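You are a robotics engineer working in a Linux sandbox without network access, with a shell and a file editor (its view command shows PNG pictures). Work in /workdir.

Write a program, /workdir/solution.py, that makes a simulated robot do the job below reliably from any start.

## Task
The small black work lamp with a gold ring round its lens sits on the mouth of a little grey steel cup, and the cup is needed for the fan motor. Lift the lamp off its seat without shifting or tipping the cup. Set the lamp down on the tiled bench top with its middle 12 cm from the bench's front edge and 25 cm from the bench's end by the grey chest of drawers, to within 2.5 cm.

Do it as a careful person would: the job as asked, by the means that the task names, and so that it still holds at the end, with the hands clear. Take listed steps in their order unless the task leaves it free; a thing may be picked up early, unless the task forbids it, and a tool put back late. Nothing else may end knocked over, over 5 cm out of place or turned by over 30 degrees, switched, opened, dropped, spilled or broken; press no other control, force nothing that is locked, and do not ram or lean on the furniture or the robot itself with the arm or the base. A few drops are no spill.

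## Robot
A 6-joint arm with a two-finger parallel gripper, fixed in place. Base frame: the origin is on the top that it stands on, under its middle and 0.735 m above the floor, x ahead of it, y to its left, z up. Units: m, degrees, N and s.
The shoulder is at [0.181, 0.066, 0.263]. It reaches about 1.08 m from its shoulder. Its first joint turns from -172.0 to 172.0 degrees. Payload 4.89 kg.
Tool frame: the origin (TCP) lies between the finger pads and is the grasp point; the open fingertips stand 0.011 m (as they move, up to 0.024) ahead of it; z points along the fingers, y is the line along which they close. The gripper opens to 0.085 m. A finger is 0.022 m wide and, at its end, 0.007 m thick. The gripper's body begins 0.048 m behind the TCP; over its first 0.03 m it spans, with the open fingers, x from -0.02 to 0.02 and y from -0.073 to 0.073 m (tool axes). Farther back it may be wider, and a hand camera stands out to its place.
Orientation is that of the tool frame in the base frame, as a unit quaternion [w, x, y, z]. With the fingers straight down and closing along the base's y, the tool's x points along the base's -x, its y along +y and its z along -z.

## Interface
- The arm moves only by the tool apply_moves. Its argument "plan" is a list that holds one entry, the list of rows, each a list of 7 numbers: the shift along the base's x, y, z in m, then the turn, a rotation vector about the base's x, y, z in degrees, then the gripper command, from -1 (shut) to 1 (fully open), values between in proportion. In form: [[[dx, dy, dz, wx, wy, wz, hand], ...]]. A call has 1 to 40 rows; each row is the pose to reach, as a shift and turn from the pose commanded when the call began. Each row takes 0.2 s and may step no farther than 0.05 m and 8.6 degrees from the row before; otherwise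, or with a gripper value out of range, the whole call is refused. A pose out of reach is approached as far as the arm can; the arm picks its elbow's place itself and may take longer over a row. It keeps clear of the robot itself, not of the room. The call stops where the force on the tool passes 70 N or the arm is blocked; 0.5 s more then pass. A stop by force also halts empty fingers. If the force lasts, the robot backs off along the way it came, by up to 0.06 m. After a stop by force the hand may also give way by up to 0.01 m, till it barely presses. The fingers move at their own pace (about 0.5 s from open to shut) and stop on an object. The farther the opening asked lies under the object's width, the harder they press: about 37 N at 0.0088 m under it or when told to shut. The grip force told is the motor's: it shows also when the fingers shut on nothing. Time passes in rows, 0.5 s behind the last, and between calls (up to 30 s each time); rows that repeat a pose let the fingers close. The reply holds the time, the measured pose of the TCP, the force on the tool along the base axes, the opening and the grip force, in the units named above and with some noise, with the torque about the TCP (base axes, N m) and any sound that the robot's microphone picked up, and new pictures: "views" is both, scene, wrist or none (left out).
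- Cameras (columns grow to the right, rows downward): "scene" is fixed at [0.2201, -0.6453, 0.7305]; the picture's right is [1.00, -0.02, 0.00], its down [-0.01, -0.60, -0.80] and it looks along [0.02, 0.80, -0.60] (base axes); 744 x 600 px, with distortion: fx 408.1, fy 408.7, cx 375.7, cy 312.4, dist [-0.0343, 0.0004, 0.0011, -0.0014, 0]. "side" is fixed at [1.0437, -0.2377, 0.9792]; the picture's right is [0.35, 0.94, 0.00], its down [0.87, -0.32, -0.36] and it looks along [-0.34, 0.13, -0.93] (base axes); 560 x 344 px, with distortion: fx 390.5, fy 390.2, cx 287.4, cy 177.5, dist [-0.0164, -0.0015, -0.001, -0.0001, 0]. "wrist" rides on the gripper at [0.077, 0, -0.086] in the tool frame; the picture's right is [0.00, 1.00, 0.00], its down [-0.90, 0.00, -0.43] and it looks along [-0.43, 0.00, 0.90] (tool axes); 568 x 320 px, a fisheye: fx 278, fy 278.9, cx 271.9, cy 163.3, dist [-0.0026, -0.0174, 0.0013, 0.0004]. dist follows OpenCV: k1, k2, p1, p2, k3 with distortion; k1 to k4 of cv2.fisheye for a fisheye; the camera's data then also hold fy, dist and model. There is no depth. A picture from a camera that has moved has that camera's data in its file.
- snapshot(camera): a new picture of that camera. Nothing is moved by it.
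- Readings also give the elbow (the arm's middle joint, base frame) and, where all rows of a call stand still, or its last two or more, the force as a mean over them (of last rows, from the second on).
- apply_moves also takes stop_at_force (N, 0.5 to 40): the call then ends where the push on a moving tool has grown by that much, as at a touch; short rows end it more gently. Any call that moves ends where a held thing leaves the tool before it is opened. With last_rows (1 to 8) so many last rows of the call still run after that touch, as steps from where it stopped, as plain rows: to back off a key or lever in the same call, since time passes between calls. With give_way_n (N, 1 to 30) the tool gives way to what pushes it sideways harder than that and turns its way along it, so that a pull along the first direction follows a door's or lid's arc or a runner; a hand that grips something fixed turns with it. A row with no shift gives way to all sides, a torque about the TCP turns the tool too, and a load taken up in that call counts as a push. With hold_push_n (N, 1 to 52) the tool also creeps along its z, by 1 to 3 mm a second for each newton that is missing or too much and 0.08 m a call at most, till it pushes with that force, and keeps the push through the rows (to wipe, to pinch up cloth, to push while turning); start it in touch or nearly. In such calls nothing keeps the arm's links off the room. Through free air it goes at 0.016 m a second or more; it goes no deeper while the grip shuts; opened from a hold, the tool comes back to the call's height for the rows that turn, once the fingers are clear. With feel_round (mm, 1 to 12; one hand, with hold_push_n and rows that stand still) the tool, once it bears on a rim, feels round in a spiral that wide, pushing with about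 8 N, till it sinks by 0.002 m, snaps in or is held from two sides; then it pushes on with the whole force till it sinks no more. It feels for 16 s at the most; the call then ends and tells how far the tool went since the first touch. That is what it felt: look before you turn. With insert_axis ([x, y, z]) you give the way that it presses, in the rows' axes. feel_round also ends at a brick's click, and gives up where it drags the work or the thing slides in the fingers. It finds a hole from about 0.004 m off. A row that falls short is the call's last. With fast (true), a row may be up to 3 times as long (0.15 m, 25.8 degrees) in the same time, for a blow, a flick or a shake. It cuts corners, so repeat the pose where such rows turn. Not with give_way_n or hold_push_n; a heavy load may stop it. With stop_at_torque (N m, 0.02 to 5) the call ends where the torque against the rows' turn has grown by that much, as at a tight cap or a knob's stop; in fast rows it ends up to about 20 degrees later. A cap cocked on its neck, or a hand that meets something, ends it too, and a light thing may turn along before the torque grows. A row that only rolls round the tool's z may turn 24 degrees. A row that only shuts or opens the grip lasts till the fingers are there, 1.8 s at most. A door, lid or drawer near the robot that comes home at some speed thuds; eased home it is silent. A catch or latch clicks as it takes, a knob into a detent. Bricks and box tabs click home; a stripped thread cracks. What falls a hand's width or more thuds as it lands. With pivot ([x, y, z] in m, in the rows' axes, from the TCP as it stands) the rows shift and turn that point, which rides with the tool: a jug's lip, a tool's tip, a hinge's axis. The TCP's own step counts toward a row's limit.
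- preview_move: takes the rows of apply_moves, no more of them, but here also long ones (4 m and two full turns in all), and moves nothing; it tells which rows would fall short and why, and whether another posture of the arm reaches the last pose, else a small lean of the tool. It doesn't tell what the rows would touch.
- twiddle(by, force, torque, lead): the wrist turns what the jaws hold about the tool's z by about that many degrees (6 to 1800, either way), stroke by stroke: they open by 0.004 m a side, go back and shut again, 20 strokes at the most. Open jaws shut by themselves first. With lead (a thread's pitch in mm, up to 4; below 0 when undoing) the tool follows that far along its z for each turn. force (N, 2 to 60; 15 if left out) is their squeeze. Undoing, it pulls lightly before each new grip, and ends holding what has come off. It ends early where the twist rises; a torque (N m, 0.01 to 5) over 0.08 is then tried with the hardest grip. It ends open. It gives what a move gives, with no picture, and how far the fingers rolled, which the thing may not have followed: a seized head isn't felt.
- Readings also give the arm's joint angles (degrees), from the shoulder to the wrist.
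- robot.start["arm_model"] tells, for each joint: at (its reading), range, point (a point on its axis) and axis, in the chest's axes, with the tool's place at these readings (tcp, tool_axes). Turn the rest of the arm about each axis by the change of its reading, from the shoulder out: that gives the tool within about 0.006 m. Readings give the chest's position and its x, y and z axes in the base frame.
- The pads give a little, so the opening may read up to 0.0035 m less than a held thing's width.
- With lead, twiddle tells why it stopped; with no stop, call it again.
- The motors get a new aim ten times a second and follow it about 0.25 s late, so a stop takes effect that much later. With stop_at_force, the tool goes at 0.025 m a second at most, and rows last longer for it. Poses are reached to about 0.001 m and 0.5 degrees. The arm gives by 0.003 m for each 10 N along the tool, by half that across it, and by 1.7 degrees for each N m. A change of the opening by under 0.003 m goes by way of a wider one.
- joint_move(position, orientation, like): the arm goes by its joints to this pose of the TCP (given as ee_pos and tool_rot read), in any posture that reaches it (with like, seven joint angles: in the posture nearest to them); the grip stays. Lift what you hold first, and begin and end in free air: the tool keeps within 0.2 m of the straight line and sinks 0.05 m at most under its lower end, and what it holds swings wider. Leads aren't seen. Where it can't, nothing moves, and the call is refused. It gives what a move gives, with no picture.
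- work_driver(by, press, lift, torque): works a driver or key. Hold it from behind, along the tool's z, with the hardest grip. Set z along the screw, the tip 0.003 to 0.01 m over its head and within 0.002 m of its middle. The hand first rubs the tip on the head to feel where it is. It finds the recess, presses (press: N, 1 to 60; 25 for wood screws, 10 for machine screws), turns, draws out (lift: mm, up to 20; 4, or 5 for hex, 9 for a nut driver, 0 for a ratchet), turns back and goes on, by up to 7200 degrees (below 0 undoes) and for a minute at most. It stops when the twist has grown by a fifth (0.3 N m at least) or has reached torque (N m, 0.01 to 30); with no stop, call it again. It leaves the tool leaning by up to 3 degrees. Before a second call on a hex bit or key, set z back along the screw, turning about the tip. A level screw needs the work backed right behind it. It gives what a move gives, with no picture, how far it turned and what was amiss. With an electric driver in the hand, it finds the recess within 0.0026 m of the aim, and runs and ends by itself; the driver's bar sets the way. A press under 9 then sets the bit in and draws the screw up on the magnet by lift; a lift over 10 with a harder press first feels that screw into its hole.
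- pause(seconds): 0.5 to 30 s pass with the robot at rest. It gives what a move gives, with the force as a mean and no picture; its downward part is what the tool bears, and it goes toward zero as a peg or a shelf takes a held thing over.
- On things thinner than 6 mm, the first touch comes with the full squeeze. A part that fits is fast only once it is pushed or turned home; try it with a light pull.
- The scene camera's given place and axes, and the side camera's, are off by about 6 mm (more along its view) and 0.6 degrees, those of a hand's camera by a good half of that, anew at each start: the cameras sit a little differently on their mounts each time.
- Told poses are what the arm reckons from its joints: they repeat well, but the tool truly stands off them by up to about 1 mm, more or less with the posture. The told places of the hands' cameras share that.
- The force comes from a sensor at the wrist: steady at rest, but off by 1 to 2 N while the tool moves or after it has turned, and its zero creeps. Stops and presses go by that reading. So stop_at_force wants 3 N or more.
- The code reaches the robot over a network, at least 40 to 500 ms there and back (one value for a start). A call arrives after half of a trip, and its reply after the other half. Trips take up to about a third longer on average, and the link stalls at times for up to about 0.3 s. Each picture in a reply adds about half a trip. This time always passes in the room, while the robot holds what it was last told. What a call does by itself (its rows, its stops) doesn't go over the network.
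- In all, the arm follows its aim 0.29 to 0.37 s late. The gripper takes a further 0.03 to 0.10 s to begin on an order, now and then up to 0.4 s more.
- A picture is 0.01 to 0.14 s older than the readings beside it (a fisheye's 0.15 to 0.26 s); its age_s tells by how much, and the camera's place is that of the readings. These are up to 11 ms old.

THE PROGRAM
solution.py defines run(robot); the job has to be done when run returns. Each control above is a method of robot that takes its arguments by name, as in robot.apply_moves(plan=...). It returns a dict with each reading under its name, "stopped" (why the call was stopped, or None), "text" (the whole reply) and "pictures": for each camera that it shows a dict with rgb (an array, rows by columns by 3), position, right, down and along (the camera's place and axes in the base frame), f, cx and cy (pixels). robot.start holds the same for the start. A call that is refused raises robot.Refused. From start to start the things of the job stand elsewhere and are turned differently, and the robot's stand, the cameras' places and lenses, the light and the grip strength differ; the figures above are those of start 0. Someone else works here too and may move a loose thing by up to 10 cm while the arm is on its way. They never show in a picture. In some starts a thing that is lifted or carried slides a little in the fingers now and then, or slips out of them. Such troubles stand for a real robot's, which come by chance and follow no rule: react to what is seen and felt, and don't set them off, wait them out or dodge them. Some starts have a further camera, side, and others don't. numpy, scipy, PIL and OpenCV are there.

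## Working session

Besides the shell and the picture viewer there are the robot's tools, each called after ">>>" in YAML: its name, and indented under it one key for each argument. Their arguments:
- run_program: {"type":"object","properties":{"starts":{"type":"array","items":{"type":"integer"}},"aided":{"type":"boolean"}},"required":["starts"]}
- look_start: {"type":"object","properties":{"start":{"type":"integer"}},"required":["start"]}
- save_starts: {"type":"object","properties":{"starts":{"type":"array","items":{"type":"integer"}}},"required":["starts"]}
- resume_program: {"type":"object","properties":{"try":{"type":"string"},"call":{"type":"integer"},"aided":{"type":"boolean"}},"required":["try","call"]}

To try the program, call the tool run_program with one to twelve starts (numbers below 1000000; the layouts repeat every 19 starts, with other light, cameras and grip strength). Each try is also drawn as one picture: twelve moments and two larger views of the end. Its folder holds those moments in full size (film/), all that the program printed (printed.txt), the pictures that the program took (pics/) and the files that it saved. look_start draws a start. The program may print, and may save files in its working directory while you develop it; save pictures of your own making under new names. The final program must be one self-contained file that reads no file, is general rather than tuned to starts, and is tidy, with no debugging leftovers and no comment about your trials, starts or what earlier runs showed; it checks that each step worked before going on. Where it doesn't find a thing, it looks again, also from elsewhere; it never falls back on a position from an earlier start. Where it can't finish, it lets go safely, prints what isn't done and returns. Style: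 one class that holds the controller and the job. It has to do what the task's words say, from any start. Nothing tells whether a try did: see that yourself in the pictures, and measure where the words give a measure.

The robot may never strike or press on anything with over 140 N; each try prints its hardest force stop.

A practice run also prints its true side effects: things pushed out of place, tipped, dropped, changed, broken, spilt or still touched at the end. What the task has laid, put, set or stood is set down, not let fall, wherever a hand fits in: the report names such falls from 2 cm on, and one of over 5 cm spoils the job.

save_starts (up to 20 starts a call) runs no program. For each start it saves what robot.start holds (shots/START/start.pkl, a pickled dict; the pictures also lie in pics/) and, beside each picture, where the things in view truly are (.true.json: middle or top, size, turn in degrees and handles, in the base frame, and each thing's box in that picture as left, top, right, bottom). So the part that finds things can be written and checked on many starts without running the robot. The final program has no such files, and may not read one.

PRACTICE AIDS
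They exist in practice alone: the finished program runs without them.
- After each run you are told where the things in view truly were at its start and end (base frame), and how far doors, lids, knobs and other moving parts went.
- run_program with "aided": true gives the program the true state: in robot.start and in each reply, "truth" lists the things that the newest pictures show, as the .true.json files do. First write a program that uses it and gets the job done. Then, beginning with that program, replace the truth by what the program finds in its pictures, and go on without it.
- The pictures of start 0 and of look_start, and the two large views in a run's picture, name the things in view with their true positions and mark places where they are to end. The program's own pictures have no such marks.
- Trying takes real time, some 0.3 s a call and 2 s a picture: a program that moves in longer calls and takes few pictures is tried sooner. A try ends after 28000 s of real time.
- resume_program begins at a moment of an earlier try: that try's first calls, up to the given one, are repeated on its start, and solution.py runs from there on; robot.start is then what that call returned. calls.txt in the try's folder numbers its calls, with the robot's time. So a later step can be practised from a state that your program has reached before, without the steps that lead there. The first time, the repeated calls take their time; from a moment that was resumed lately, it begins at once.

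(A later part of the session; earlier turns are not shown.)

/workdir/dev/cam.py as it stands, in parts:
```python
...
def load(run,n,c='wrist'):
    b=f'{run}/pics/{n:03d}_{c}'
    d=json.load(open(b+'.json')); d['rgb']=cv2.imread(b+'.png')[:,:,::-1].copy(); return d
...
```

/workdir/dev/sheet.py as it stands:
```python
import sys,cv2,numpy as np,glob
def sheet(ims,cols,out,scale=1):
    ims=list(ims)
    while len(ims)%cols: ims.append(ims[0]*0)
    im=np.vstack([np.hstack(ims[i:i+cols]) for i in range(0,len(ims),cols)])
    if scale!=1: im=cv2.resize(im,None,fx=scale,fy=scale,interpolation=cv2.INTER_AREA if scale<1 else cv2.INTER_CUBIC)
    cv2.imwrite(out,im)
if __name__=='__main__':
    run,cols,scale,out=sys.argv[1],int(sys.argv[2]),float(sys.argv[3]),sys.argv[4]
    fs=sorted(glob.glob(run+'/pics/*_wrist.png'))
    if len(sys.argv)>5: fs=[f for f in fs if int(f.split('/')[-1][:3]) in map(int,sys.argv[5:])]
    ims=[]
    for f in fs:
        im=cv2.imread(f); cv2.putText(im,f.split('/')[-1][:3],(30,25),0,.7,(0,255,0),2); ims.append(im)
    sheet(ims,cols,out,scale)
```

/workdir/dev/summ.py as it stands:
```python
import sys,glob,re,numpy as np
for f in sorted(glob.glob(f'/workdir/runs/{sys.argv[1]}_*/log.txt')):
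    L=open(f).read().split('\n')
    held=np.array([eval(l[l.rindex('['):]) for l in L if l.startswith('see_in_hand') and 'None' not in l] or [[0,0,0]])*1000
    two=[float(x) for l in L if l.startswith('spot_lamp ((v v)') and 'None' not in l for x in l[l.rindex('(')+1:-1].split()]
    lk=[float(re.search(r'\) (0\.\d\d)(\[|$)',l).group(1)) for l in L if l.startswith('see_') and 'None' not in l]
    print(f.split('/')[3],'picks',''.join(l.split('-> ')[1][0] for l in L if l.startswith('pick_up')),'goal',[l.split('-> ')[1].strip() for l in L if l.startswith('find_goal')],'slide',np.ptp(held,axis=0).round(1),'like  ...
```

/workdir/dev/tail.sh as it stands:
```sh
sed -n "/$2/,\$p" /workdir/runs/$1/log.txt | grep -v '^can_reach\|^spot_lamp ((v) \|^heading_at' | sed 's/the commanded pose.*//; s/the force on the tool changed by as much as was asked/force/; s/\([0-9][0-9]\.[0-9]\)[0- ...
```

>>> run_program:
  starts: [400,401,402,403,404,405,406,407,408,409,410,411]

```text
start 400: the program ran to its end; ended at 71 s after 61 calls; force stops 0; side effects: none; picture: runs/020_start400/film.png
truly, at the start (base frame, m): small work lamp middle [0.976, -0.006, 0.038], turned 0.0 degrees; tiled bench top top [0.35, 0.0, 0.0], turned 0.0 degrees; soldering gun plug middle [0.424, 0.168, 0.039], turned -9.0 degrees; power strip switch middle [0.43, 0.2, 0.03], turned to 12.0 degrees (shut -12.0, open 12.0)
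truly, at the end (base frame, m): small work lamp middle [1.09, -0.009, 0.016], turned -1.0 degrees; tiled bench top top [0.35, 0.0, 0.0], turned 0.0 degrees; steel motor cap middle [0.976, 0.0, 0.011], turned 0.0 degrees; work lamp button middle [1.105, 0.004, 0.029], slid to -0.0 (shut 0.0, open 0.002); block battery middle [1.03, 0.209, 0.01], turned 170.0 degrees; block battery middle [1.09, 0.209, 0.01], turned -170.0 degrees; fan cord middle [0.837, 0.273, 0.007]; cartridge fuse middle [1.03, 0.298, 0.006], turned 0.0 degrees; cartridge fuse middle [1.091, 0.298, 0.006], turned 20.0 degrees; dusting brush middle [1.218, 0.239, 0.006], turned 80.0 degrees
truly, parts that move: power strip switch turns from -12 (shut) to 12 (open) degrees: 12 at the start, 12 to 12 on the way, 12 at the end; work lamp button slides from 0 (shut) to 2 (open) mm: -0 at the start, -0 to -0 on the way, -0 at the end
The lamp is set down on the bench, 1 mm from its place.
The cup stands where it stood.

start 401: the program ran to its end; ended at 91 s after 65 calls; force stops 0; side effects: none; picture: runs/020_start401/film.png
truly, at the start (base frame, m): small work lamp middle [0.754, -0.006, 0.038], turned 0.0 degrees; tiled bench top top [0.3, 0.0, 0.0], turned 0.0 degrees; soldering gun trigger middle [0.347, 0.488, 0.1], slid to -0.0 (shut 0.0, open 0.004); red analogue probe middle [0.416, 0.381, 0.049], turned -71.0 degrees; soldering gun middle [0.341, 0.497, 0.106], turned 2.0 degrees; steel wire middle [0.45, 0.397, 0.047], turned 0.0 degrees; black analogue probe middle [0.321, 0.403, 0.049], turned -148.0 degrees; stout screwdriver middle [0.518, 0.488, 0.099], turned 50.0 degrees; small flat screwdriver middle [0.481, 0.493, 0.07], turned -5.0 degrees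; brass fitting middle [0.497, 0.443, 0.063], turned 23.0 degrees; paper scrap middle [0.331, 0.416, 0.045], its own corners [[0.318, 0.381, 0.045], [0.361, 0.394, 0.045], [0.344, 0.452, 0.045], [0.301, 0.439, 0.045]], 100% lying open; fine flat screwdriver middle [0.486, 0.608, 0.131], turned -3.0 degrees; power circuit board middle [0.239, 0.444, 0.094], turned 13.0 degrees; white connector middle [0.3, 0.43, 0.051], turned 0.0 degrees; slim screwdriver middle [0.499, 0.61, 0.137], turned 16.0 degrees; small flat screwdriver middle [0.482, 0.492, 0.056], turned 0.0 degrees
truly, at the end (base frame, m): small work lamp middle [1.041, -0.01, 0.016], turned -1.0 degrees; tiled bench top top [0.3, 0.0, 0.0], turned 0.0 degrees; steel motor cap middle [0.754, 0.0, 0.011], turned 0.0 degrees; work lamp button middle [1.056, 0.003, 0.029], slid to -0.0 (shut 0.0, open 0.002); block battery middle [0.98, 0.209, 0.01], turned 170.0 degrees; fan cord middle [0.787, 0.273, 0.007]; block battery middle [1.04, 0.209, 0.01], turned -170.0 degrees; cartridge fuse middle [0.98, 0.298, 0.006], turned 0.0 degrees; cartridge fuse middle [1.041, 0.298, 0.006], turned 20.0 degrees
truly, parts that move: soldering gun trigger slides from 0 (shut) to 4 (open) mm: -0 at the start, -0 to -0 on the way, -0 at the end; power strip switch turns from -12 (shut) to 12 (open) degrees: 12 at the start, 12 to 12 on the way, 12 at the end; work lamp button slides from 0 (shut) to 2 (open) mm: -0 at the start, -0 to -0 on the way, -0 at the end
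The lamp is set down on the bench, 1 mm from its place.
The cup stands where it stood.

start 402: the program ran to its end; ended at 83 s after 67 calls; force stops 0; side effects: none; picture: runs/020_start402/film.png
truly, at the start (base frame, m): small work lamp middle [0.689, -0.006, 0.038], turned 0.0 degrees; tiled bench top top [0.35, 0.0, 0.0], turned 0.0 degrees; soldering gun plug middle [0.424, 0.168, 0.039], turned -9.0 degrees; power strip switch middle [0.43, 0.2, 0.03], turned to 12.0 degrees (shut -12.0, open 12.0); soldering gun cord middle [0.421, 0.229, 0.023]; power strip middle [0.437, 0.247, 0.014], turned -9.0 degrees; thermostat middle [0.586, 0.39, 0.055], turned 35.0 degrees; steel cap middle [0.577, 0.341, 0.008], turned 0.0 degrees; steel wire middle [0.5, 0.397, 0.047], turned 0.0 degrees; fan plug middle [0.655, 0.372, 0.034], turned -10.0 degrees; red analogue probe middle [0.466, 0.381, 0.049], turned -71.0 degrees; steel motor cap middle [0.689, 0.0, 0.011], turned 0.0 degrees; stout screwdriver middle [0.568, 0.488, 0.099], turned 50.0 degrees; brass fitting middle [0.547, 0.443, 0.063], turned 23.0 degrees; socket block middle [0.655, 0.372, 0.012], turned -10.0 degrees; screw middle [0.495, 0.445, 0.062], turned -28.0 degrees
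truly, at the end (base frame, m): small work lamp middle [1.087, -0.01, 0.016], turned 0.0 degrees; tiled bench top top [0.35, 0.0, 0.0], turned 0.0 degrees; steel motor cap middle [0.689, 0.0, 0.011], turned 0.0 degrees; work lamp button middle [1.102, 0.004, 0.029], slid to -0.0 (shut 0.0, open 0.002); fan cord middle [0.837, 0.273, 0.007]; block battery middle [1.03, 0.209, 0.01], turned 170.0 degrees; block battery middle [1.09, 0.209, 0.01], turned -170.0 degrees; cartridge fuse middle [1.03, 0.298, 0.006], turned 0.0 degrees; fan plug middle [0.655, 0.372, 0.034], turned -10.0 degrees
truly, parts that move: power strip switch turns from -12 (shut) to 12 (open) degrees: 12 at the start, 12 to 12 on the way, 12 at the end; work lamp button slides from 0 (shut) to 2 (open) mm: -0 at the start, -0 to -0 on the way, -0 at the end
The lamp is set down on the bench, 1 mm from its place.
The cup stands where it stood.

start 403: the program ran to its end; ended at 74 s after 63 calls; force stops 0; side effects: none; picture: runs/020_start403/film.png
truly, at the start (base frame, m): small work lamp middle [0.87, -0.058, 0.038], turned 0.0 degrees; tiled bench top top [0.35, 0.0, 0.0], turned 0.0 degrees; soldering gun plug middle [0.424, 0.168, 0.039], turned -9.0 degrees; power strip switch middle [0.43, 0.2, 0.03], turned to 12.0 degrees (shut -12.0, open 12.0); soldering gun cord middle [0.421, 0.229, 0.023]; power strip middle [0.437, 0.247, 0.014], turned -9.0 degrees; steel wire middle [0.5, 0.397, 0.047], turned 0.0 degrees; thermostat middle [0.586, 0.39, 0.055], turned 35.0 degrees; red analogue probe middle [0.466, 0.381, 0.049], turned -71.0 degrees; steel cap middle [0.577, 0.341, 0.008], turned 0.0 degrees; screw middle [0.495, 0.445, 0.062], turned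 -28.0 degrees; fan plug middle [0.655, 0.372, 0.034], turned -10.0 degrees; brass fitting middle [0.547, 0.443, 0.063], turned 23.0 degrees; screw middle [0.488, 0.452, 0.064], turned -130.0 degrees; black analogue probe middle [0.371, 0.403, 0.049], turned -148.0 degrees; stout screwdriver middle [0.568, 0.488, 0.099], turned 50.0 degrees
truly, at the end (base frame, m): small work lamp middle [1.091, -0.01, 0.016], turned -1.0 degrees; tiled bench top top [0.35, 0.0, 0.0], turned 0.0 degrees; steel motor cap middle [0.87, -0.052, 0.011], turned 0.0 degrees; work lamp button middle [1.106, 0.003, 0.029], slid to -0.0 (shut 0.0, open 0.002); block battery middle [1.03, 0.209, 0.01], turned 170.0 degrees; block battery middle [1.09, 0.209, 0.01], turned -170.0 degrees; fan cord middle [0.837, 0.273, 0.007]; cartridge fuse middle [1.03, 0.298, 0.006], turned 0.0 degrees; cartridge fuse middle [1.091, 0.298, 0.006], turned 20.0 degrees
truly, parts that move: power strip switch turns from -12 (shut) to 12 (open) degrees: 12 at the start, 12 to 12 on the way, 12 at the end; work lamp button slides from 0 (shut) to 2 (open) mm: -0 at the start, -0 to -0 on the way, -0 at the end
The lamp is set down on the bench, 1 mm from its place.
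The cup stands where it stood.

start 404: the program ran to its end; ended at 89 s after 65 calls; force stops 0; side effects: none; picture: runs/020_start404/film.png
truly, at the start (base frame, m): small work lamp middle [0.814, -0.006, 0.038], turned 0.0 degrees; tiled bench top top [0.35, 0.0, 0.0], turned 0.0 degrees
truly, at the end (base frame, m): small work lamp middle [1.09, -0.009, 0.016], turned -1.0 degrees; tiled bench top top [0.35, 0.0, 0.0], turned 0.0 degrees; steel motor cap middle [0.814, 0.0, 0.011], turned 0.0 degrees; work lamp button middle [1.105, 0.004, 0.029], slid to -0.0 (shut 0.0, open 0.002); block battery middle [1.03, 0.209, 0.01], turned 170.0 degrees; fan cord middle [0.837, 0.273, 0.007]; block battery middle [1.09, 0.209, 0.01], turned -170.0 degrees; cartridge fuse middle [1.03, 0.298, 0.006], turned 0.0 degrees; cartridge fuse middle [1.091, 0.298, 0.006], turned 20.0 degrees
truly, parts that move: power strip switch turns from -12 (shut) to 12 (open) degrees: 12 at the start, 12 to 12 on the way, 12 at the end; work lamp button slides from 0 (shut) to 2 (open) mm: -0 at the start, -0 to -0 on the way, -0 at the end
The lamp is set down on the bench, 1 mm from its place.
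The cup stands where it stood.

start 405: the program ran to its end; ended at 74 s after 67 calls; force stops 0; side effects: none; picture: runs/020_start405/film.png
truly, at the start (base frame, m): small work lamp middle [0.977, -0.006, 0.038], turned 0.0 degrees; tiled bench top top [0.35, 0.0, 0.0], turned 0.0 degrees
truly, at the end (base frame, m): small work lamp middle [1.09, -0.011, 0.016], turned 0.0 degrees; tiled bench top top [0.35, 0.0, 0.0], turned 0.0 degrees; steel motor cap middle [0.977, 0.0, 0.011], turned 0.0 degrees; block battery middle [1.03, 0.209, 0.01], turned 170.0 degrees; block battery middle [1.09, 0.209, 0.01], turned -170.0 degrees; fan cord middle [0.837, 0.273, 0.007]; cartridge fuse middle [1.03, 0.298, 0.006], turned 0.0 degrees; cartridge fuse middle [1.091, 0.298, 0.006], turned 20.0 degrees; dusting brush middle [1.218, 0.239, 0.006], turned 80.0 degrees
truly, parts that move: power strip switch turns from -12 (shut) to 12 (open) degrees: 12 at the start, 12 to 12 on the way, 12 at the end; work lamp button slides from 0 (shut) to 2 (open) mm: -0 at the start, -0 to -0 on the way, -0 at the end
The lamp is set down on the bench, 0 mm from its place.
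The cup stands where it stood.

start 406: the program ran to its end; ended at 118 s after 92 calls; force stops 0; side effects: none; picture: runs/020_start406/film.png
truly, at the start (base frame, m): small work lamp middle [0.92, -0.006, 0.038], turned 0.0 degrees; tiled bench top top [0.35, 0.0, 0.0], turned 0.0 degrees; steel wire middle [0.5, 0.397, 0.047], turned 0.0 degrees; red analogue probe middle [0.466, 0.381, 0.049], turned -71.0 degrees; screw middle [0.495, 0.445, 0.062], turned -28.0 degrees; screw middle [0.488, 0.452, 0.064], turned -130.0 degrees; screw middle [0.504, 0.447, 0.058], turned -90.0 degrees; thermostat middle [0.586, 0.39, 0.055], turned 35.0 degrees; screw middle [0.494, 0.447, 0.057], turned -91.0 degrees; brass fitting middle [0.547, 0.443, 0.063], turned 23.0 degrees; screw middle [0.486, 0.449, 0.058], turned 89.0 degrees; stout screwdriver middle [0.568, 0.488, 0.099], turned 50.0 degrees; screw middle [0.493, 0.464, 0.06], turned -59.0 degrees; small flat screwdriver middle [0.531, 0.493, 0.07], turned -5.0 degrees; screw middle [0.486, 0.474, 0.058], turned -90.0 degrees; soldering gun trigger middle [0.397, 0.488, 0.1], slid to -0.0 (shut 0.0, open 0.004)
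truly, at the end (base frame, m): small work lamp middle [1.092, -0.01, 0.016], turned 0.0 degrees; tiled bench top top [0.35, 0.0, 0.0], turned 0.0 degrees; steel motor cap middle [0.92, 0.0, 0.011], turned 0.0 degrees; work lamp button middle [1.107, 0.004, 0.029], slid to -0.0 (shut 0.0, open 0.002); block battery middle [1.03, 0.209, 0.01], turned 170.0 degrees; block battery middle [1.09, 0.209, 0.01], turned -170.0 degrees; fan cord middle [0.837, 0.273, 0.007]; cartridge fuse middle [1.03, 0.298, 0.006], turned 0.0 degrees; cartridge fuse middle [1.091, 0.298, 0.006], turned 20.0 degrees; dusting brush middle [1.218, 0.239, 0.006], turned 80.0 degrees
truly, parts that move: soldering gun trigger slides from 0 (shut) to 4 (open) mm: -0 at the start, -0 to -0 on the way, -0 at the end; power strip switch turns from -12 (shut) to 12 (open) degrees: 12 at the start, 12 to 12 on the way, 12 at the end; work lamp button slides from 0 (shut) to 2 (open) mm: -0 at the start, -0 to -0 on the way, -0 at the end
The lamp is set down on the bench, 2 mm from its place.
The cup stands where it stood.

start 407: the program ran to its end; ended at 111 s after 95 calls; force stops 0; side effects: none; picture: runs/020_start407/film.png
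truly, at the start (base frame, m): small work lamp middle [0.965, -0.006, 0.038], turned 0.0 degrees; tiled bench top top [0.35, 0.0, 0.0], turned 0.0 degrees
truly, at the end (base frame, m): small work lamp middle [1.083, -0.007, 0.016], turned -57.0 degrees; tiled bench top top [0.35, 0.0, 0.0], turned 0.0 degrees; steel motor cap middle [0.965, 0.0, 0.011], turned 0.0 degrees; work lamp button middle [1.103, -0.012, 0.029], slid to -0.0 (shut 0.0, open 0.002); block battery middle [1.03, 0.209, 0.01], turned 170.0 degrees; block battery middle [1.09, 0.209, 0.01], turned -170.0 degrees; fan cord middle [0.837, 0.273, 0.007]; cartridge fuse middle [1.03, 0.298, 0.006], turned 0.0 degrees; cartridge fuse middle [1.091, 0.298, 0.006], turned 20.0 degrees; dusting brush middle [1.218, 0.239, 0.006], turned 80.0 degrees
truly, parts that move: power strip switch turns from -12 (shut) to 12 (open) degrees: 12 at the start, 12 to 12 on the way, 12 at the end; work lamp button slides from 0 (shut) to 2 (open) mm: -0 at the start, -0 to -0 on the way, -0 at the end
The lamp is set down on the bench, 6 mm from its place.
The cup stands where it stood.

start 408: the program ran to its end; ended at 69 s after 61 calls; force stops 0; side effects: none; picture: runs/020_start408/film.png
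truly, at the start (base frame, m): small work lamp middle [1.015, -0.006, 0.038], turned 0.0 degrees; tiled bench top top [0.35, 0.0, 0.0], turned 0.0 degrees
truly, at the end (base frame, m): small work lamp middle [1.089, -0.009, 0.016], turned 0.0 degrees; tiled bench top top [0.35, 0.0, 0.0], turned 0.0 degrees; steel motor cap middle [1.015, 0.0, 0.011], turned 0.0 degrees; work lamp button middle [1.104, 0.004, 0.029], slid to -0.0 (shut 0.0, open 0.002); block battery middle [1.03, 0.209, 0.01], turned 170.0 degrees; block battery middle [1.09, 0.209, 0.01], turned -170.0 degrees; fan cord middle [0.837, 0.273, 0.007]; cartridge fuse middle [1.03, 0.298, 0.006], turned 0.0 degrees; cartridge fuse middle [1.091, 0.298, 0.006], turned 20.0 degrees; dusting brush middle [1.218, 0.239, 0.006], turned 80.0 degrees
truly, parts that move: power strip switch turns from -12 (shut) to 12 (open) degrees: 12 at the start, 12 to 12 on the way, 12 at the end; work lamp button slides from 0 (shut) to 2 (open) mm: -0 at the start, -0 to -0 on the way, -0 at the end
The lamp is set down on the bench, 1 mm from its place.
The cup stands where it stood.

start 409: the program ran to its end; ended at 79 s after 61 calls; force stops 0; side effects: none; picture: runs/020_start409/film.png
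truly, at the start (base frame, m): small work lamp middle [0.843, -0.006, 0.038], turned 0.0 degrees; tiled bench top top [0.25, 0.0, 0.0], turned 0.0 degrees; soldering gun plug middle [0.324, 0.168, 0.039], turned -9.0 degrees; power strip switch middle [0.33, 0.2, 0.03], turned to 12.0 degrees (shut -12.0, open 12.0); soldering gun cord middle [0.321, 0.229, 0.023]; power strip middle [0.337, 0.247, 0.014], turned -9.0 degrees; steel wire middle [0.4, 0.397, 0.047], turned 0.0 degrees; thermostat middle [0.486, 0.39, 0.055], turned 35.0 degrees; red analogue probe middle [0.366, 0.381, 0.049], turned -71.0 degrees; washer middle [0.429, 0.409, 0.046], turned 0.0 degrees; washer middle [0.445, 0.407, 0.046], turned 0.0 degrees; steel cap middle [0.477, 0.341, 0.008], turned 0.0 degrees; screw middle [0.395, 0.445, 0.062], turned -28.0 degrees; brass fitting middle [0.447, 0.443, 0.063], turned 23.0 degrees; screw middle [0.388, 0.452, 0.064], turned -130.0 degrees; screw middle [0.404, 0.447, 0.058], turned -90.0 degrees
truly, at the end (base frame, m): small work lamp middle [0.99, -0.012, 0.016], turned 0.0 degrees; tiled bench top top [0.25, 0.0, 0.0], turned 0.0 degrees; steel motor cap middle [0.843, 0.0, 0.011], turned 0.0 degrees; work lamp button middle [1.005, 0.002, 0.029], slid to -0.0 (shut 0.0, open 0.002); block battery middle [0.93, 0.209, 0.01], turned 170.0 degrees; block battery middle [0.99, 0.209, 0.01], turned -170.0 degrees; fan cord middle [0.737, 0.273, 0.007]; cartridge fuse middle [0.93, 0.298, 0.006], turned 0.0 degrees; cartridge fuse middle [0.991, 0.298, 0.006], turned 20.0 degrees; dusting brush middle [1.118, 0.239, 0.006], turned 80.0 degrees
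truly, parts that move: power strip switch turns from -12 (shut) to 12 (open) degrees: 12 at the start, 12 to 12 on the way, 12 at the end; work lamp button slides from 0 (shut) to 2 (open) mm: -0 at the start, -0 to -0 on the way, -0 at the end
The lamp is set down on the bench, 1 mm from its place.
The cup stands where it stood.

start 410: the program ran to its end; ended at 80 s after 65 calls; force stops 0; side effects: none; picture: runs/020_start410/film.png
truly, at the start (base frame, m): small work lamp middle [0.762, -0.006, 0.038], turned 0.0 degrees; tiled bench top top [0.35, 0.0, 0.0], turned 0.0 degrees; soldering gun plug middle [0.424, 0.168, 0.039], turned -9.0 degrees; power strip switch middle [0.43, 0.2, 0.03], turned to 12.0 degrees (shut -12.0, open 12.0); soldering gun cord middle [0.421, 0.229, 0.023]; power strip middle [0.437, 0.247, 0.014], turned -9.0 degrees; red analogue probe middle [0.466, 0.381, 0.049], turned -71.0 degrees; steel wire middle [0.5, 0.397, 0.047], turned 0.0 degrees; black analogue probe middle [0.371, 0.403, 0.049], turned -148.0 degrees; red multimeter probe middle [0.284, 0.32, 0.004], turned 160.0 degrees; paper scrap middle [0.381, 0.416, 0.045], its own corners [[0.368, 0.381, 0.045], [0.411, 0.394, 0.045], [0.394, 0.452, 0.045], [0.351, 0.439, 0.045]], 100% lying open; thermostat middle [0.586, 0.39, 0.055], turned 35.0 degrees; steel cap middle [0.577, 0.341, 0.008], turned 0.0 degrees; screw middle [0.495, 0.445, 0.062], turned -28.0 degrees; screw middle [0.488, 0.452, 0.064], turned -130.0 degrees; white connector middle [0.35, 0.43, 0.051], turned 0.0 degrees
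truly, at the end (base frame, m): small work lamp middle [1.091, -0.011, 0.016], turned 0.0 degrees; tiled bench top top [0.35, 0.0, 0.0], turned 0.0 degrees; steel motor cap middle [0.762, 0.0, 0.011], turned 0.0 degrees; work lamp button middle [1.106, 0.003, 0.029], slid to -0.0 (shut 0.0, open 0.002); fan cord middle [0.837, 0.273, 0.007]; block battery middle [1.03, 0.209, 0.01], turned 170.0 degrees; block battery middle [1.09, 0.209, 0.01], turned -170.0 degrees; cartridge fuse middle [1.03, 0.298, 0.006], turned 0.0 degrees; cartridge fuse middle [1.091, 0.298, 0.006], turned 20.0 degrees
truly, parts that move: power strip switch turns from -12 (shut) to 12 (open) degrees: 12 at the start, 12 to 12 on the way, 12 at the end; work lamp button slides from 0 (shut) to 2 (open) mm: -0 at the start, -0 to -0 on the way, -0 at the end
The lamp is set down on the bench, 0 mm from its place.
The cup stands where it stood.

start 411: the program ran to its end; ended at 69 s after 59 calls; force stops 0; side effects: none; picture: runs/020_start411/film.png
truly, at the start (base frame, m): small work lamp middle [1.023, -0.006, 0.038], turned 0.0 degrees; tiled bench top top [0.35, 0.0, 0.0], turned 0.0 degrees; soldering gun plug middle [0.424, 0.168, 0.039], turned -9.0 degrees; power strip switch middle [0.43, 0.2, 0.03], turned to 12.0 degrees (shut -12.0, open 12.0); soldering gun cord middle [0.421, 0.229, 0.023]; power strip middle [0.437, 0.247, 0.014], turned -9.0 degrees; red analogue probe middle [0.466, 0.381, 0.049], turned -71.0 degrees; steel wire middle [0.5, 0.397, 0.047], turned 0.0 degrees; black analogue probe middle [0.371, 0.403, 0.049], turned -148.0 degrees; paper scrap middle [0.381, 0.416, 0.045], its own corners [[0.368, 0.381, 0.045],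 [0.411, 0.394, 0.045], [0.394, 0.452, 0.045], [0.351, 0.439, 0.045]], 100% lying open; soldering gun trigger middle [0.397, 0.488, 0.1], slid to -0.0 (shut 0.0, open 0.004); thermostat middle [0.586, 0.39, 0.055], turned 35.0 degrees; white connector middle [0.35, 0.43, 0.051], turned 0.0 degrees; brass fitting middle [0.547, 0.443, 0.063], turned 23.0 degrees; red multimeter probe middle [0.284, 0.32, 0.004], turned 160.0 degrees; power circuit board middle [0.289, 0.444, 0.094], turned 13.0 degrees
truly, at the end (base frame, m): small work lamp middle [1.091, -0.009, 0.016], turned 0.0 degrees; tiled bench top top [0.35, 0.0, 0.0], turned 0.0 degrees; steel motor cap middle [1.023, 0.0, 0.011], turned 0.0 degrees; work lamp button middle [1.106, 0.004, 0.029], slid to -0.0 (shut 0.0, open 0.002); block battery middle [1.03, 0.209, 0.01], turned 170.0 degrees; block battery middle [1.09, 0.209, 0.01], turned -170.0 degrees; cartridge fuse middle [1.03, 0.298, 0.006], turned 0.0 degrees; fan cord middle [0.837, 0.273, 0.007]; cartridge fuse middle [1.091, 0.298, 0.006], turned 20.0 degrees; dusting brush middle [1.218, 0.239, 0.006], turned 80.0 degrees
truly, parts that move: power strip switch turns from -12 (shut) to 12 (open) degrees: 12 at the start, 12 to 12 on the way, 12 at the end; soldering gun trigger slides from 0 (shut) to 4 (open) mm: -0 at the start, -0 to -0 on the way, -0 at the end; work lamp button slides from 0 (shut) to 2 (open) mm: -0 at the start, -0 to -0 on the way, -0 at the end
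The lamp is set down on the bench, 1 mm from its place.
The cup stands where it stood.
```

```bash
cd /workdir/dev && python3 summ.py 020 | cut -c1-150; echo; bash tail.sh 020_start407 'pick_up' 45; echo;  bash tail.sh 020_start406 'pick_up' 16
```

```text
020_start400 picks T goal ['[1.0905, -0.0105]'] slide [0.9 0.2 1.2] like 0.76 0.79 None [] over ['0.71'] ['(0.9560)'] unreach 0 left 0
020_start401 picks T goal ['[1.0405, -0.0105]'] slide [1.4 0.9 0.9] like 0.74 0.75 None [] over ['0.61'] ['(0.8897)'] unreach 0 left 0
020_start402 picks T goal ['[1.0865, -0.0085]'] slide [1.4 0.5 1.6] like 0.76 0.79 None [] over ['0.39'] ['(0.9381)'] unreach 0 left 0
020_start403 picks T goal ['[1.0915, -0.0115]'] slide [4.4 1.1 5. ] like 0.71 0.74 None [] over ['0.61'] ['(0.9254)'] unreach 0 left 0
020_start404 picks T goal ['[1.09, -0.0097]'] slide [1.9 0.4 1.3] like 0.71 0.75 None [] over ['0.56'] ['(0.9341)'] unreach 0 left 0
020_start405 picks T goal ['[1.0895, -0.0099]'] slide [1.  0.4 1. ] like 0.79 0.78 None [] over ['0.72'] ['(0.9330 1.0000)'] unreach 0 left 0
020_start406 picks TT goal ['[1.0915, -0.011]'] slide [6.2 1.2 6.8] like 0.67 0.70 None [] over ['0.61'] ['(0.9510)'] unreach 0 left 0
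020_start407 picks TT goal ['[1.089, -0.0107]'] slide [11.5  2.  10.1] like 0.69 0.78 None [] over ['0.62'] ['(0.9189)'] unreach 13 left 1
020_start408 picks T goal ['[1.089, -0.0097]'] slide [0.7 0.6 0.5] like 0.76 0.77 None [] over ['0.68'] ['(0.9794)'] unreach 0 left 0
020_start409 picks T goal ['[0.9905, -0.0091]'] slide [0.5 0.6 0.3] like 0.73 0.78 None [] over ['0.70'] ['(0.9542)'] unreach 0 left 0
020_start410 picks T goal ['[1.09, -0.0107]'] slide [2.1 0.5 1.7] like 0.72 0.73 None [] over ['0.60'] ['(0.9679)'] unreach 0 left 0
020_start411 picks T goal ['[1.091, -0.0097]'] slide [0.5 0.5 0.5] like 0.79 0.81 None [] over ['0.67'] ['(0.9941)'] unreach 0 left 0

pick_up True 
way_to_goal (([0.9643,-0.0066,0.0371] R[0.0,1.0,-1.0])) -> (([0.9643,-0.0066] 0.0370) ([1.0344,-0.0062] 0.0370) ([1.0344,-0.0062] 0.0150) ([1.089,-0.0107] 0.0150)) 
move True t=48.1 at [0.959,-0.0068,0.0658,-0.5804,35.9] w=0.0411 f=[0.04,-0.21,-1.21]  []
see_in_hand () -> ([0.9647,-0.0083,0.0515] R[0.0,1.0,-1.0]) 0.81[-0.0038,0.0014,0.0149]
move False t=50.7 at [1.0285,-0.0047,0.068,-0.6893,35.9] w=0.0309 f=[0.34,-0.15,-0.22] stopped in row 6: the held thing left the tool; 
set_opening (0.0650) -> None t=53.3 at [1.0285,-0.0048,0.0679,-0.6893,35.9] w=0.0653 f=[-0.59,-0.33,-0.25]  []
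move True t=55.1 at [1.0286,-0.0047,0.0973,-0.6893,35.9] w=0.0653 f=[-0.33,-0.01,-0.85]  []
set_opening (0.0850) -> None t=57.3 at [1.0285,-0.0047,0.0972,-0.6893,35.9] w=0.0853 f=[-0.23,0.03,-0.9]  []
let_go () -> False 
move True t=59.7 at [0.9478,-0.0112,0.1098,2.2837,35.8] w=0.0853 f=[-0.83,0.03,-0.12]  []
move True t=61.7 at [1.0172,-0.0108,0.097,2.2844,35.7] w=0.0853 f=[0.68,0.03,-0.27]  []
spot_lamp ((v v) 0.5000) -> ([1.0225,-0.0113,0.0138] R[1.0,2.0,-13.0]) (0.6859 0.8116)
fit_cup ([0.964,0.0] (v v)) -> ([0.9611,0.0011] True) (0.7379 0.9599)
grasp ([1.0235,-0.0028,0.0283,68.4,36.0] 0.0470 0.0570) 
move True t=67.6 at [0.7199,0.0002,0.1997,2.7203,36.1] w=0.0853 f=[-1.03,-0.06,-0.31]  []
move True t=71.8 at [0.7204,-0.0001,0.1998,68.2,35.9] w=0.0853 f=[-1.26,-0.57,0.19]  []
move True t=74.9 at [1.0233,-0.0032,0.0739,68.4,36.1] w=0.0853 f=[-0.82,-0.76,1.05]  []
set_opening (0.0570) -> None t=77.5 at [1.0234,-0.0032,0.074,68.4,36.0] w=0.0568 f=[-1.19,-0.68,0.53]  []
see_again ([1.0236,-0.0108,0.0143] R[0.0,1.0,-13.0]) 0.82
move True t=81.0 at [1.0233,-0.0034,0.028,68.4,36.0] w=0.0568 f=[-0.36,0.02,-0.16]  []
see_again ([1.0237,-0.011,0.0157] R[1.0,1.0,-15.0]) 0.82
move True t=82.7 at [1.025,-0.0023,0.0282,68.4,35.7] w=0.0568 f=[-0.15,-0.3,-0.14]  []
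set_opening (0.0360) -> None t=84.7 at [1.025,-0.0021,0.0283,68.4,35.7] w=0.0513 f=[-0.26,-0.21,-0.16]  []
pick_up True 
way_to_goal (([1.0237,-0.011,0.0157] R[1.0,1.0,-15.0])) -> (([1.0237,-0.011] 0.0150) ([1.089,-0.0107] 0.0150)) 
move True t=87.0 at [1.025,-0.0017,0.0434,68.3,35.6] w=0.0513 f=[-0.06,0.0,-1.39]  []
see_in_hand () -> ([1.0245,-0.0114,0.03] R[1.0,0.0,-15.0]) 0.78[-0.0153,0.0031,0.0055]
move True t=90.5 at [1.0892,-0.0012,0.0439,25.0,35.8] w=0.0513 f=[0.65,0.51,-1.08]  []
see_in_hand () -> ([1.0826,-0.008,0.0316] R[1.0,1.0,-59.0]) 0.81[-0.0143,0.0034,0.0048]
move False t=94.4 at [1.0898,-0.0012,0.0285,25.1,35.9] w=0.0513 f=None stopped in row 15: force; 
set_opening (0.0570) -> None t=96.6 at [1.0897,-0.0011,0.0281,25.1,35.9] w=0.0571 f=[0.6,0.14,0.26]  []
move True t=99.0 at [1.0898,-0.0012,0.0976,25.1,35.9] w=0.0571 f=[0.38,0.12,0.03]  []
set_opening (0.0850) -> None t=101.7 at [1.0898,-0.0012,0.0975,25.1,35.9] w=0.0853 f=[0.46,0.18,-0.03]  []
let_go () -> True 
move True t=104.7 at [1.0073,-0.007,0.1097,2.4287,35.7] w=0.0853 f=[0.4,0.04,-0.29]  []
move True t=106.6 at [1.078,-0.0084,0.0974,2.4282,36.2] w=0.0853 f=[1.58,0.25,-0.26]  []
spot_lamp ((v v) 0.5000) -> ([1.0836,-0.0073,0.0133] R[-1.0,3.0,-57.0]) (0.7145 0.7476)
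move True t=109.4 at [0.9918,-0.0034,0.1993,2.7859,23.8] w=0.0853 f=[0.41,0.37,-0.6]  []
look_over (([1.0836,-0.0073,0.0133] R[-1.0,3.0,-57.0])) -> True 0.62
fit_cup ([0.9647,-0.0004] (v)) -> ([0.9622,-0.0] True) (0.9189)
set_opening (0.0850) -> None t=109.4 at [0.9918,-0.0034,0.1993,2.7859,23.8] w=0.0853 f=[0.41,0.37,-0.6]  []
let_go () -> False 
move True t=111.3 at [0.9428,-0.0036,0.2004,2.7859,23.8] w=0.0853 f=[0.81,0.47,-0.24]  []

pick_up True 
way_to_goal (([0.9201,-0.0073,0.036] R[2.0,3.0,-0.0])) -> (([0.9201,-0.0073] 0.0370) ([0.9909,-0.0043] 0.0370) ([0.9909,-0.0043] 0.0150) ([1.0412,-0.0076] 0.0150) ([1.091
move True t=50.2 at [0.9143,-0.0069,0.0675,0.2554,36.2] w=0.0412 f=[-0.03,-0.24,-1.17]  []
see_in_hand () -> ([0.9208,-0.0086,0.0544] R[2.0,3.0,-0.0]) 0.70[-0.0025,0.0017,0.0144]
move True t=52.7 at [0.9845,-0.0021,0.0666,0.1803,36.2] w=0.0412 f=[0.19,-0.31,-0.92]  []
see_in_hand () -> ([0.9904,-0.0041,0.0457] R[2.0,3.0,-0.0]) 0.80[-0.0077,0.0021,0.0203]
move True t=55.1 at [0.9853,-0.0023,0.0524,0.1803,36.2] w=0.0412 f=[0.18,0.32,-0.31]  []
see_in_hand () -> ([0.991,-0.0046,0.031] R[2.0,3.0,-0.0]) 0.78[-0.0081,0.0024,0.0206]
move False t=60.1 at [0.9849,-0.0023,0.0284,0.182,36.3] w=0.0412 f=None stopped in row 19: force; 
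set_opening (0.0650) -> None t=63.3 at [0.9849,-0.0023,0.0283,0.182,36.3] w=0.0655 f=[-0.19,-0.27,0.09]  []
move True t=65.7 at [0.9847,-0.0023,0.0973,0.182,36.3] w=0.0655 f=[-0.14,-0.05,-0.37]  []
set_opening (0.0850) -> None t=67.7 at [0.9846,-0.0027,0.0971,0.2536,36.2] w=0.0848 f=[-0.28,0.18,-0.42]  []
let_go () -> True 
move True t=70.1 at [0.9171,-0.0033,0.1097,2.571,36.1] w=0.0848 f=[-0.79,0.04,-0.49]  []
move True t=72.3 at [0.9858,-0.0037,0.0971,3.0448,36.1] w=0.0848 f=[0.43,-0.23,-0.39]  []
spot_lamp ((v v) 0.5000) -> ([0.9916,-0.0036,0.015] R[-0.0,1.0,1.0]) (0.6718 0.7783)
```

```bash
cd /workdir/dev && grep can_reach ../runs/020_start407/log.txt; cat kin.py | head -60; python3 -c "
import pickle
s=pickle.load(open('/workdir/shots/200/start.pkl','rb'))
print(s['arm_model'])"
```

```text
can_reach ([1.0015, -0.0081, 0.0269, -8.6135, 48.0]) -> False 
can_reach ([1.0433, -0.0159, 0.0269, 167.3865, 48.0]) -> False 
can_reach ([1.0013, -0.0099, 0.0269, -3.6135, 48.0]) -> False 
can_reach ([1.0429, -0.0173, 0.0269, 163.3865, 48.0]) -> False 
can_reach ([1.0435, -0.0145, 0.0269, 171.3865, 48.0]) -> False 
can_reach ([1.021, -0.0182, 0.0269, 77.4108, 48.0]) -> False 
can_reach ([1.0196, -0.0178, 0.0269, 73.4108, 48.0]) -> False 
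can_reach ([1.0423, -0.0191, 0.0269, 158.3865, 48.0]) -> False 
can_reach ([1.0224, -0.0185, 0.0269, 81.4108, 48.0]) -> False 
can_reach ([1.0018, -0.0066, 0.0269, 347.3865, 48.0]) -> False 
can_reach ([1.0437, -0.0126, 0.0269, 176.3865, 48.0]) -> False 
can_reach ([1.0021, -0.0052, 0.0269, 343.3865, 48.0]) -> False 
can_reach ([1.089, -0.0107, 0.025, 68.4496, 35.7993]) -> False 
import pickle, numpy as np
from scipy.spatial.transform import Rotation as Rot
from scipy.optimize import least_squares
d=pickle.load(open('/workdir/shots/0/start.pkl','rb'))
M=d['arm_model']; chest=np.array(d['chest position'])
def fk(q):
    R=np.eye(3);t=np.zeros(3)
    for qi,a,p,ax in zip(q,M['at'],M['point'],M['axis']):
        Ri=Rot.from_rotvec(np.radians(qi-a)*np.array(ax)).as_matrix(); p=np.array(p)
        t=t+R@(p-Ri@p); R=R@Ri
    return R@np.array(M['tcp'])+t+chest, R@np.array(M['tool_axes']).T
def tool(head,tilt):
    return (Rot.from_euler('z',head,degrees=True)*Rot.from_euler('y',-tilt,degrees=True)*Rot.from_euler('x',180,degrees=True)).as_matrix()
def ik(p,R,q0):
    def f(q):
        pp,RR=fk(q); return np.r_[(pp-p)*1000,Rot.from_matrix(RR@R.T).as_rotvec()*300]
    r=least_squares(f,q0); return r.x,np.linalg.norm(r.fun)
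if __name__=='__main__':
    for s in (1,5):
        e=pickle.load(open(f'/workdir/shots/{s}/start.pkl','rb')); print(fk(e['joint angles'])[0],e['ee_pos'])
    np.set_printoptions(precision=1,suppress=True)
    for p in [(1.09,-.01,.018),(1.09,-.01,.06),(0.68,0,.04),(.87,.066,.04),(1.02,0,.04)]:
      for head in (0,15,30):
        for tilt in (30,35,40,45,50):
            q,e=ik(np.array(p),tool(head,tilt),[-8,50,0,60,80,90,170]); print(p,head,tilt,q,round(e,1))
{'at': [-68.57, -2.61, 0.0, 122.38, 119.83, 90.09, -68.64], 'range': [[-170.0, 170.0], [-95.0, 112.0], [0.0, 0.0], [2.0, 164.0], [-66.0, 273.0], [-170.0, 170.0], [-175.0, 175.0]], 'point': [[0.06, 0.0, 0.0], [0.1885, 0.0504, 0.0], [0.1885, 0.0504, 0.0], [0.0595, 0.0206, 0.4246], [0.1838, -0.2962, 0.23], [0.302, -0.2498, 0.23], [0.3384, -0.343, 0.1301]], 'axis': [[0.0, 0.0, 1.0], [0.9308, 0.3654, 0.0], [0.0, 0.0, 0.0], [0.9308, 0.3654, 0.0], [-0.9308, -0.3654, 0.0], [-0.3654, 0.9308, -0.0011], [-0.001, -0.0016, -1.0]], 'slides': [False, False, False, False, False, False, False], 'tcp': [0.3383, -0.3433, -0.012], 'tool_axes': [[-1.0, -0.0013, 0.0011], [-0.0013, 1.0, -0.0016], [-0.001, -0.0016, -1.0]]}
```

```bash
cd /workdir/dev && ls ../runs/020_start407/pics/*wrist.png | xargs -n1 basename | cut -c1-3 | tr '\n' ' '; python3 - <<'EOF'
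import json,glob
f=glob.glob('/workdir/shots/200/pics/*.true.json')
for g in f:
    for t in (lambda d: d if isinstance(d,list) else d.get('things',d))(json.load(open(g))):
        if isinstance(t,dict) and 'lamp' in str(t.get('name','')): print(t)
EOF
python3 - <<'EOF'
import cv2,glob,sys
sys.path.insert(0,'/workdir/dev')
from sheet import sheet
fs=sorted(glob.glob('/workdir/runs/020_start407/pics/*wrist.png'))[-10:-2]
ims=[]
for f in fs:
    im=cv2.imread(f)[60:320,122:422].copy(); cv2.putText(im,f.split('/')[-1][:3],(5,20),0,.6,(0,255,0),2); ims.append(im)
sheet(ims,4,'/workdir/dev/s407.png')
EOF
```

```text
000 003 009 014 017 021 024 026 030 033 039 042 048 054 058 061 083 085 092 095 101 105 108 112 {'name': 'small work lamp', 'centre': [0.843, -0.006, 0.038], 'size': [0.05, 0.041, 0.031], 'yaw': 0.0, 'tilt': 1, 'foot_top_z': [0.022, 0.053]}
{'name': 'small work lamp', 'centre': [0.843, -0.006, 0.038], 'size': [0.05, 0.041, 0.031], 'yaw': 0.0, 'tilt': 1, 'foot_top_z': [0.022, 0.053], 'box': [314, 235, 328, 252]}
{'name': 'small work lamp', 'centre': [0.843, -0.006, 0.038], 'size': [0.05, 0.041, 0.031], 'yaw': 0.0, 'tilt': 1, 'foot_top_z': [0.022, 0.053], 'box': [35, 446, 73, 474]}
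```

View /workdir/dev/s407.png

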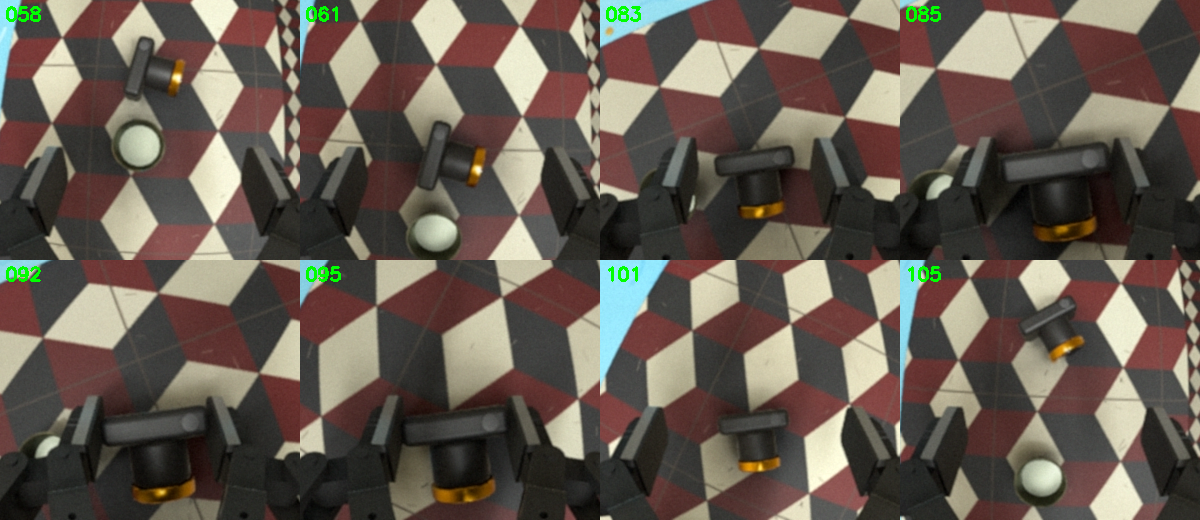

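```bash
cd /workdir/dev && cat off.py | head -40; cat t9.py | head -30; cat ../runs/020_start407/pics/061_wrist.json | tr -d ' \n' | cut -c1-700; echo; grep -h 'spot_lamp ((v v)\|^pick_up\|None' ../runs/019_start3/log.txt | grep -v '^set_open\|((v) ' | cut -c1-150
```

```text
import pickle,glob,time,sys,types
import job
from job import *
from sheet import sheet
np.set_printoptions(precision=1,suppress=True,linewidth=220)
def mk(r):
    return LampJob(types.SimpleNamespace(start=r,Refused=KeyError))
def view(j,r):
    j.state=r; return j.make_view(r['pictures']['wrist'])
def eul(p): return p[1].as_euler('yxz',degrees=True)
def draw(j,v,items,c=None,half=70,S=4):
    c=np.rint(j.project(v,items[0][1][0] if c is None else c)).astype(int)
    im=np.pad(v['rgb'][:,:,::-1],((200,200),(200,200),(0,0)))[c[1]+200-half:c[1]+200+half,c[0]+200-half:c[0]+200+half]
    if im.shape[:2]!=(2*half,2*half): return np.zeros((2*half*S,2*half*S,3),np.uint8)
    im=cv2.resize((255*(im/255.)**.7).astype(np.uint8),None,fx=S,fy=S,interpolation=cv2.INTER_CUBIC)
    for sh,p in items:
        for q in j.project(v,j.outline(v,sh,p)[0]):
            cv2.circle(im,tuple(np.rint((q-c+half+.5)*S-.5).astype(int)),1,(0,255,0),-1)
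    return im
import pickle,glob,numpy as np,cv2,json
np.set_printoptions(precision=3,suppress=True,linewidth=200)
R=[]
for f in glob.glob('shots/*/start.pkl'):
    d=pickle.load(open(f,'rb')); im=d['pictures']['wrist']['rgb'][:,60:500].astype(np.float32)
    g=im.mean(2); r,gg,b=im.transpose(2,0,1)
    white=(g>np.percentile(g,85))&(g<np.percentile(g,95)); w=np.median(im[white],axis=0)
    lap=cv2.filter2D(g,-1,np.array([[1,-2,1],[-2,4,-2],[1,-2,1]],np.float32)); noise=np.median(np.abs(lap))/4
    s=lambda x:np.percentile(np.hypot(cv2.Sobel(x,-1,1,0),cv2.Sobel(x,-1,0,1)),99)
    sharp=s(g)/s(cv2.GaussianBlur(g,(0,0),1.5))
    R.append([int(f.split('/')[1]),*d['ee_pos'],w.mean(),w[0]/w[2],w[1]/w[[0,2]].mean(),noise,sharp,d['pictures']['wrist']['f'],d['joint angles'][-1],abs(d['tool_rot'][2])])
R=np.array(R); print(len(R))
for i,n in enumerate('x y z white r/b g noise sharp f j6 q'.split(),1):
    o=np.argsort(R[:,i]); print(n,[(int(R[k,0]),round(float(R[k,i]),3)) for k in o[:3]],'med %.3f'%np.median(R[:,i]),[(int(R[k,0]),round(float(R[k,i]),3)) for k in o[-3:]])
print(R[R[:,2]>.3][:,:4][np.argsort(-R[R[:,2]>.3][:,1])][:6])
T={}
for f in glob.glob('shots/2[0-3]*/pics/*.true.json'):
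    J=json.load(open(f)); J=J if isinstance(J,list) else J['things']
    for t in J:
        if 'centre' in t and 'size' in t and .1<t['centre'][0]<1.2 and -.6<t['centre'][1]<.7 and t['centre'][2]+t['size'][2]/2>.12: T[t['name']]=(t['centre'],t['size'])
print(T)
{"position":[1.0281,-0.0108,0.2127],"right":[0.0375,-0.9993,0.0005],"down":[-0.9829,-0.037,-0.1806],"along":[0.1805,0.0062,-0.9835],"f":278.0,"cx":271.9,"cy":163.3,"fy":278.9,"dist":[-0.0026,-0.0174,0.0013,0.0004],"model":"fisheye","age_s":0.2}

spot_lamp ((v v) 0.5000) -> ([0.6892, -0.0058, 0.0356] R[-0.0, 2.0, -1.0]) (0.7120 0.7865)
pick_up (([0.6892, -0.0058, 0.0356] R[-0.0, 2.0, -1.0])) -> True 
spot_lamp ((v v) 0.5000) -> ([0.747, -0.019, 0.0201] R[88.0, 17.0, -37.0]) (0.7446 0.7153)
pick_up (([0.747, -0.019, 0.0201] R[88.0, 17.0, -37.0])) -> False 
move ([0.7506, -0.0192, 0.0213, 142.9627, 35.8954] 0.0015) -> False t=78.7 at [0.7503, -0.0195, 0.0325, 142.949, 35.6785] w=0.0413 f=None stopped in r
spot_lamp ((v v) 0.5000) -> ([0.745, -0.0187, 0.0188] R[87.0, 18.0, -38.0]) (0.7645 0.7293)
pick_up (([0.745, -0.0187, 0.0188] R[87.0, 18.0, -38.0])) -> True 
move ([0.9994, -0.0105, 0.0213, 25.2775, 36.0604] 0.0015) -> False t=134.5 at [0.9991, -0.0106, 0.0487, 25.1711, 36.0681] w=0.041 f=None stopped in ro
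spot_lamp ((v v) 0.5000) -> ([1.0096, -0.0031, 0.0179] R[89.0, 18.0, -143.0]) (0.7343 0.7137)
pick_up (([1.0096, -0.0031, 0.0179] R[89.0, 18.0, -143.0])) -> True 
move ([1.0855, -0.0141, 0.0212, 25.0919, 36.2055] 0.0015) -> False t=167.2 at [1.0857, -0.0141, 0.0529, 25.0919, 36.2055] w=0.0413 f=None stopped in r
spot_lamp ((v v) 0.5000) -> ([1.0923, -0.0138, 0.0194] R[88.0, 21.0, -156.0]) (0.6819 0.6680)
```

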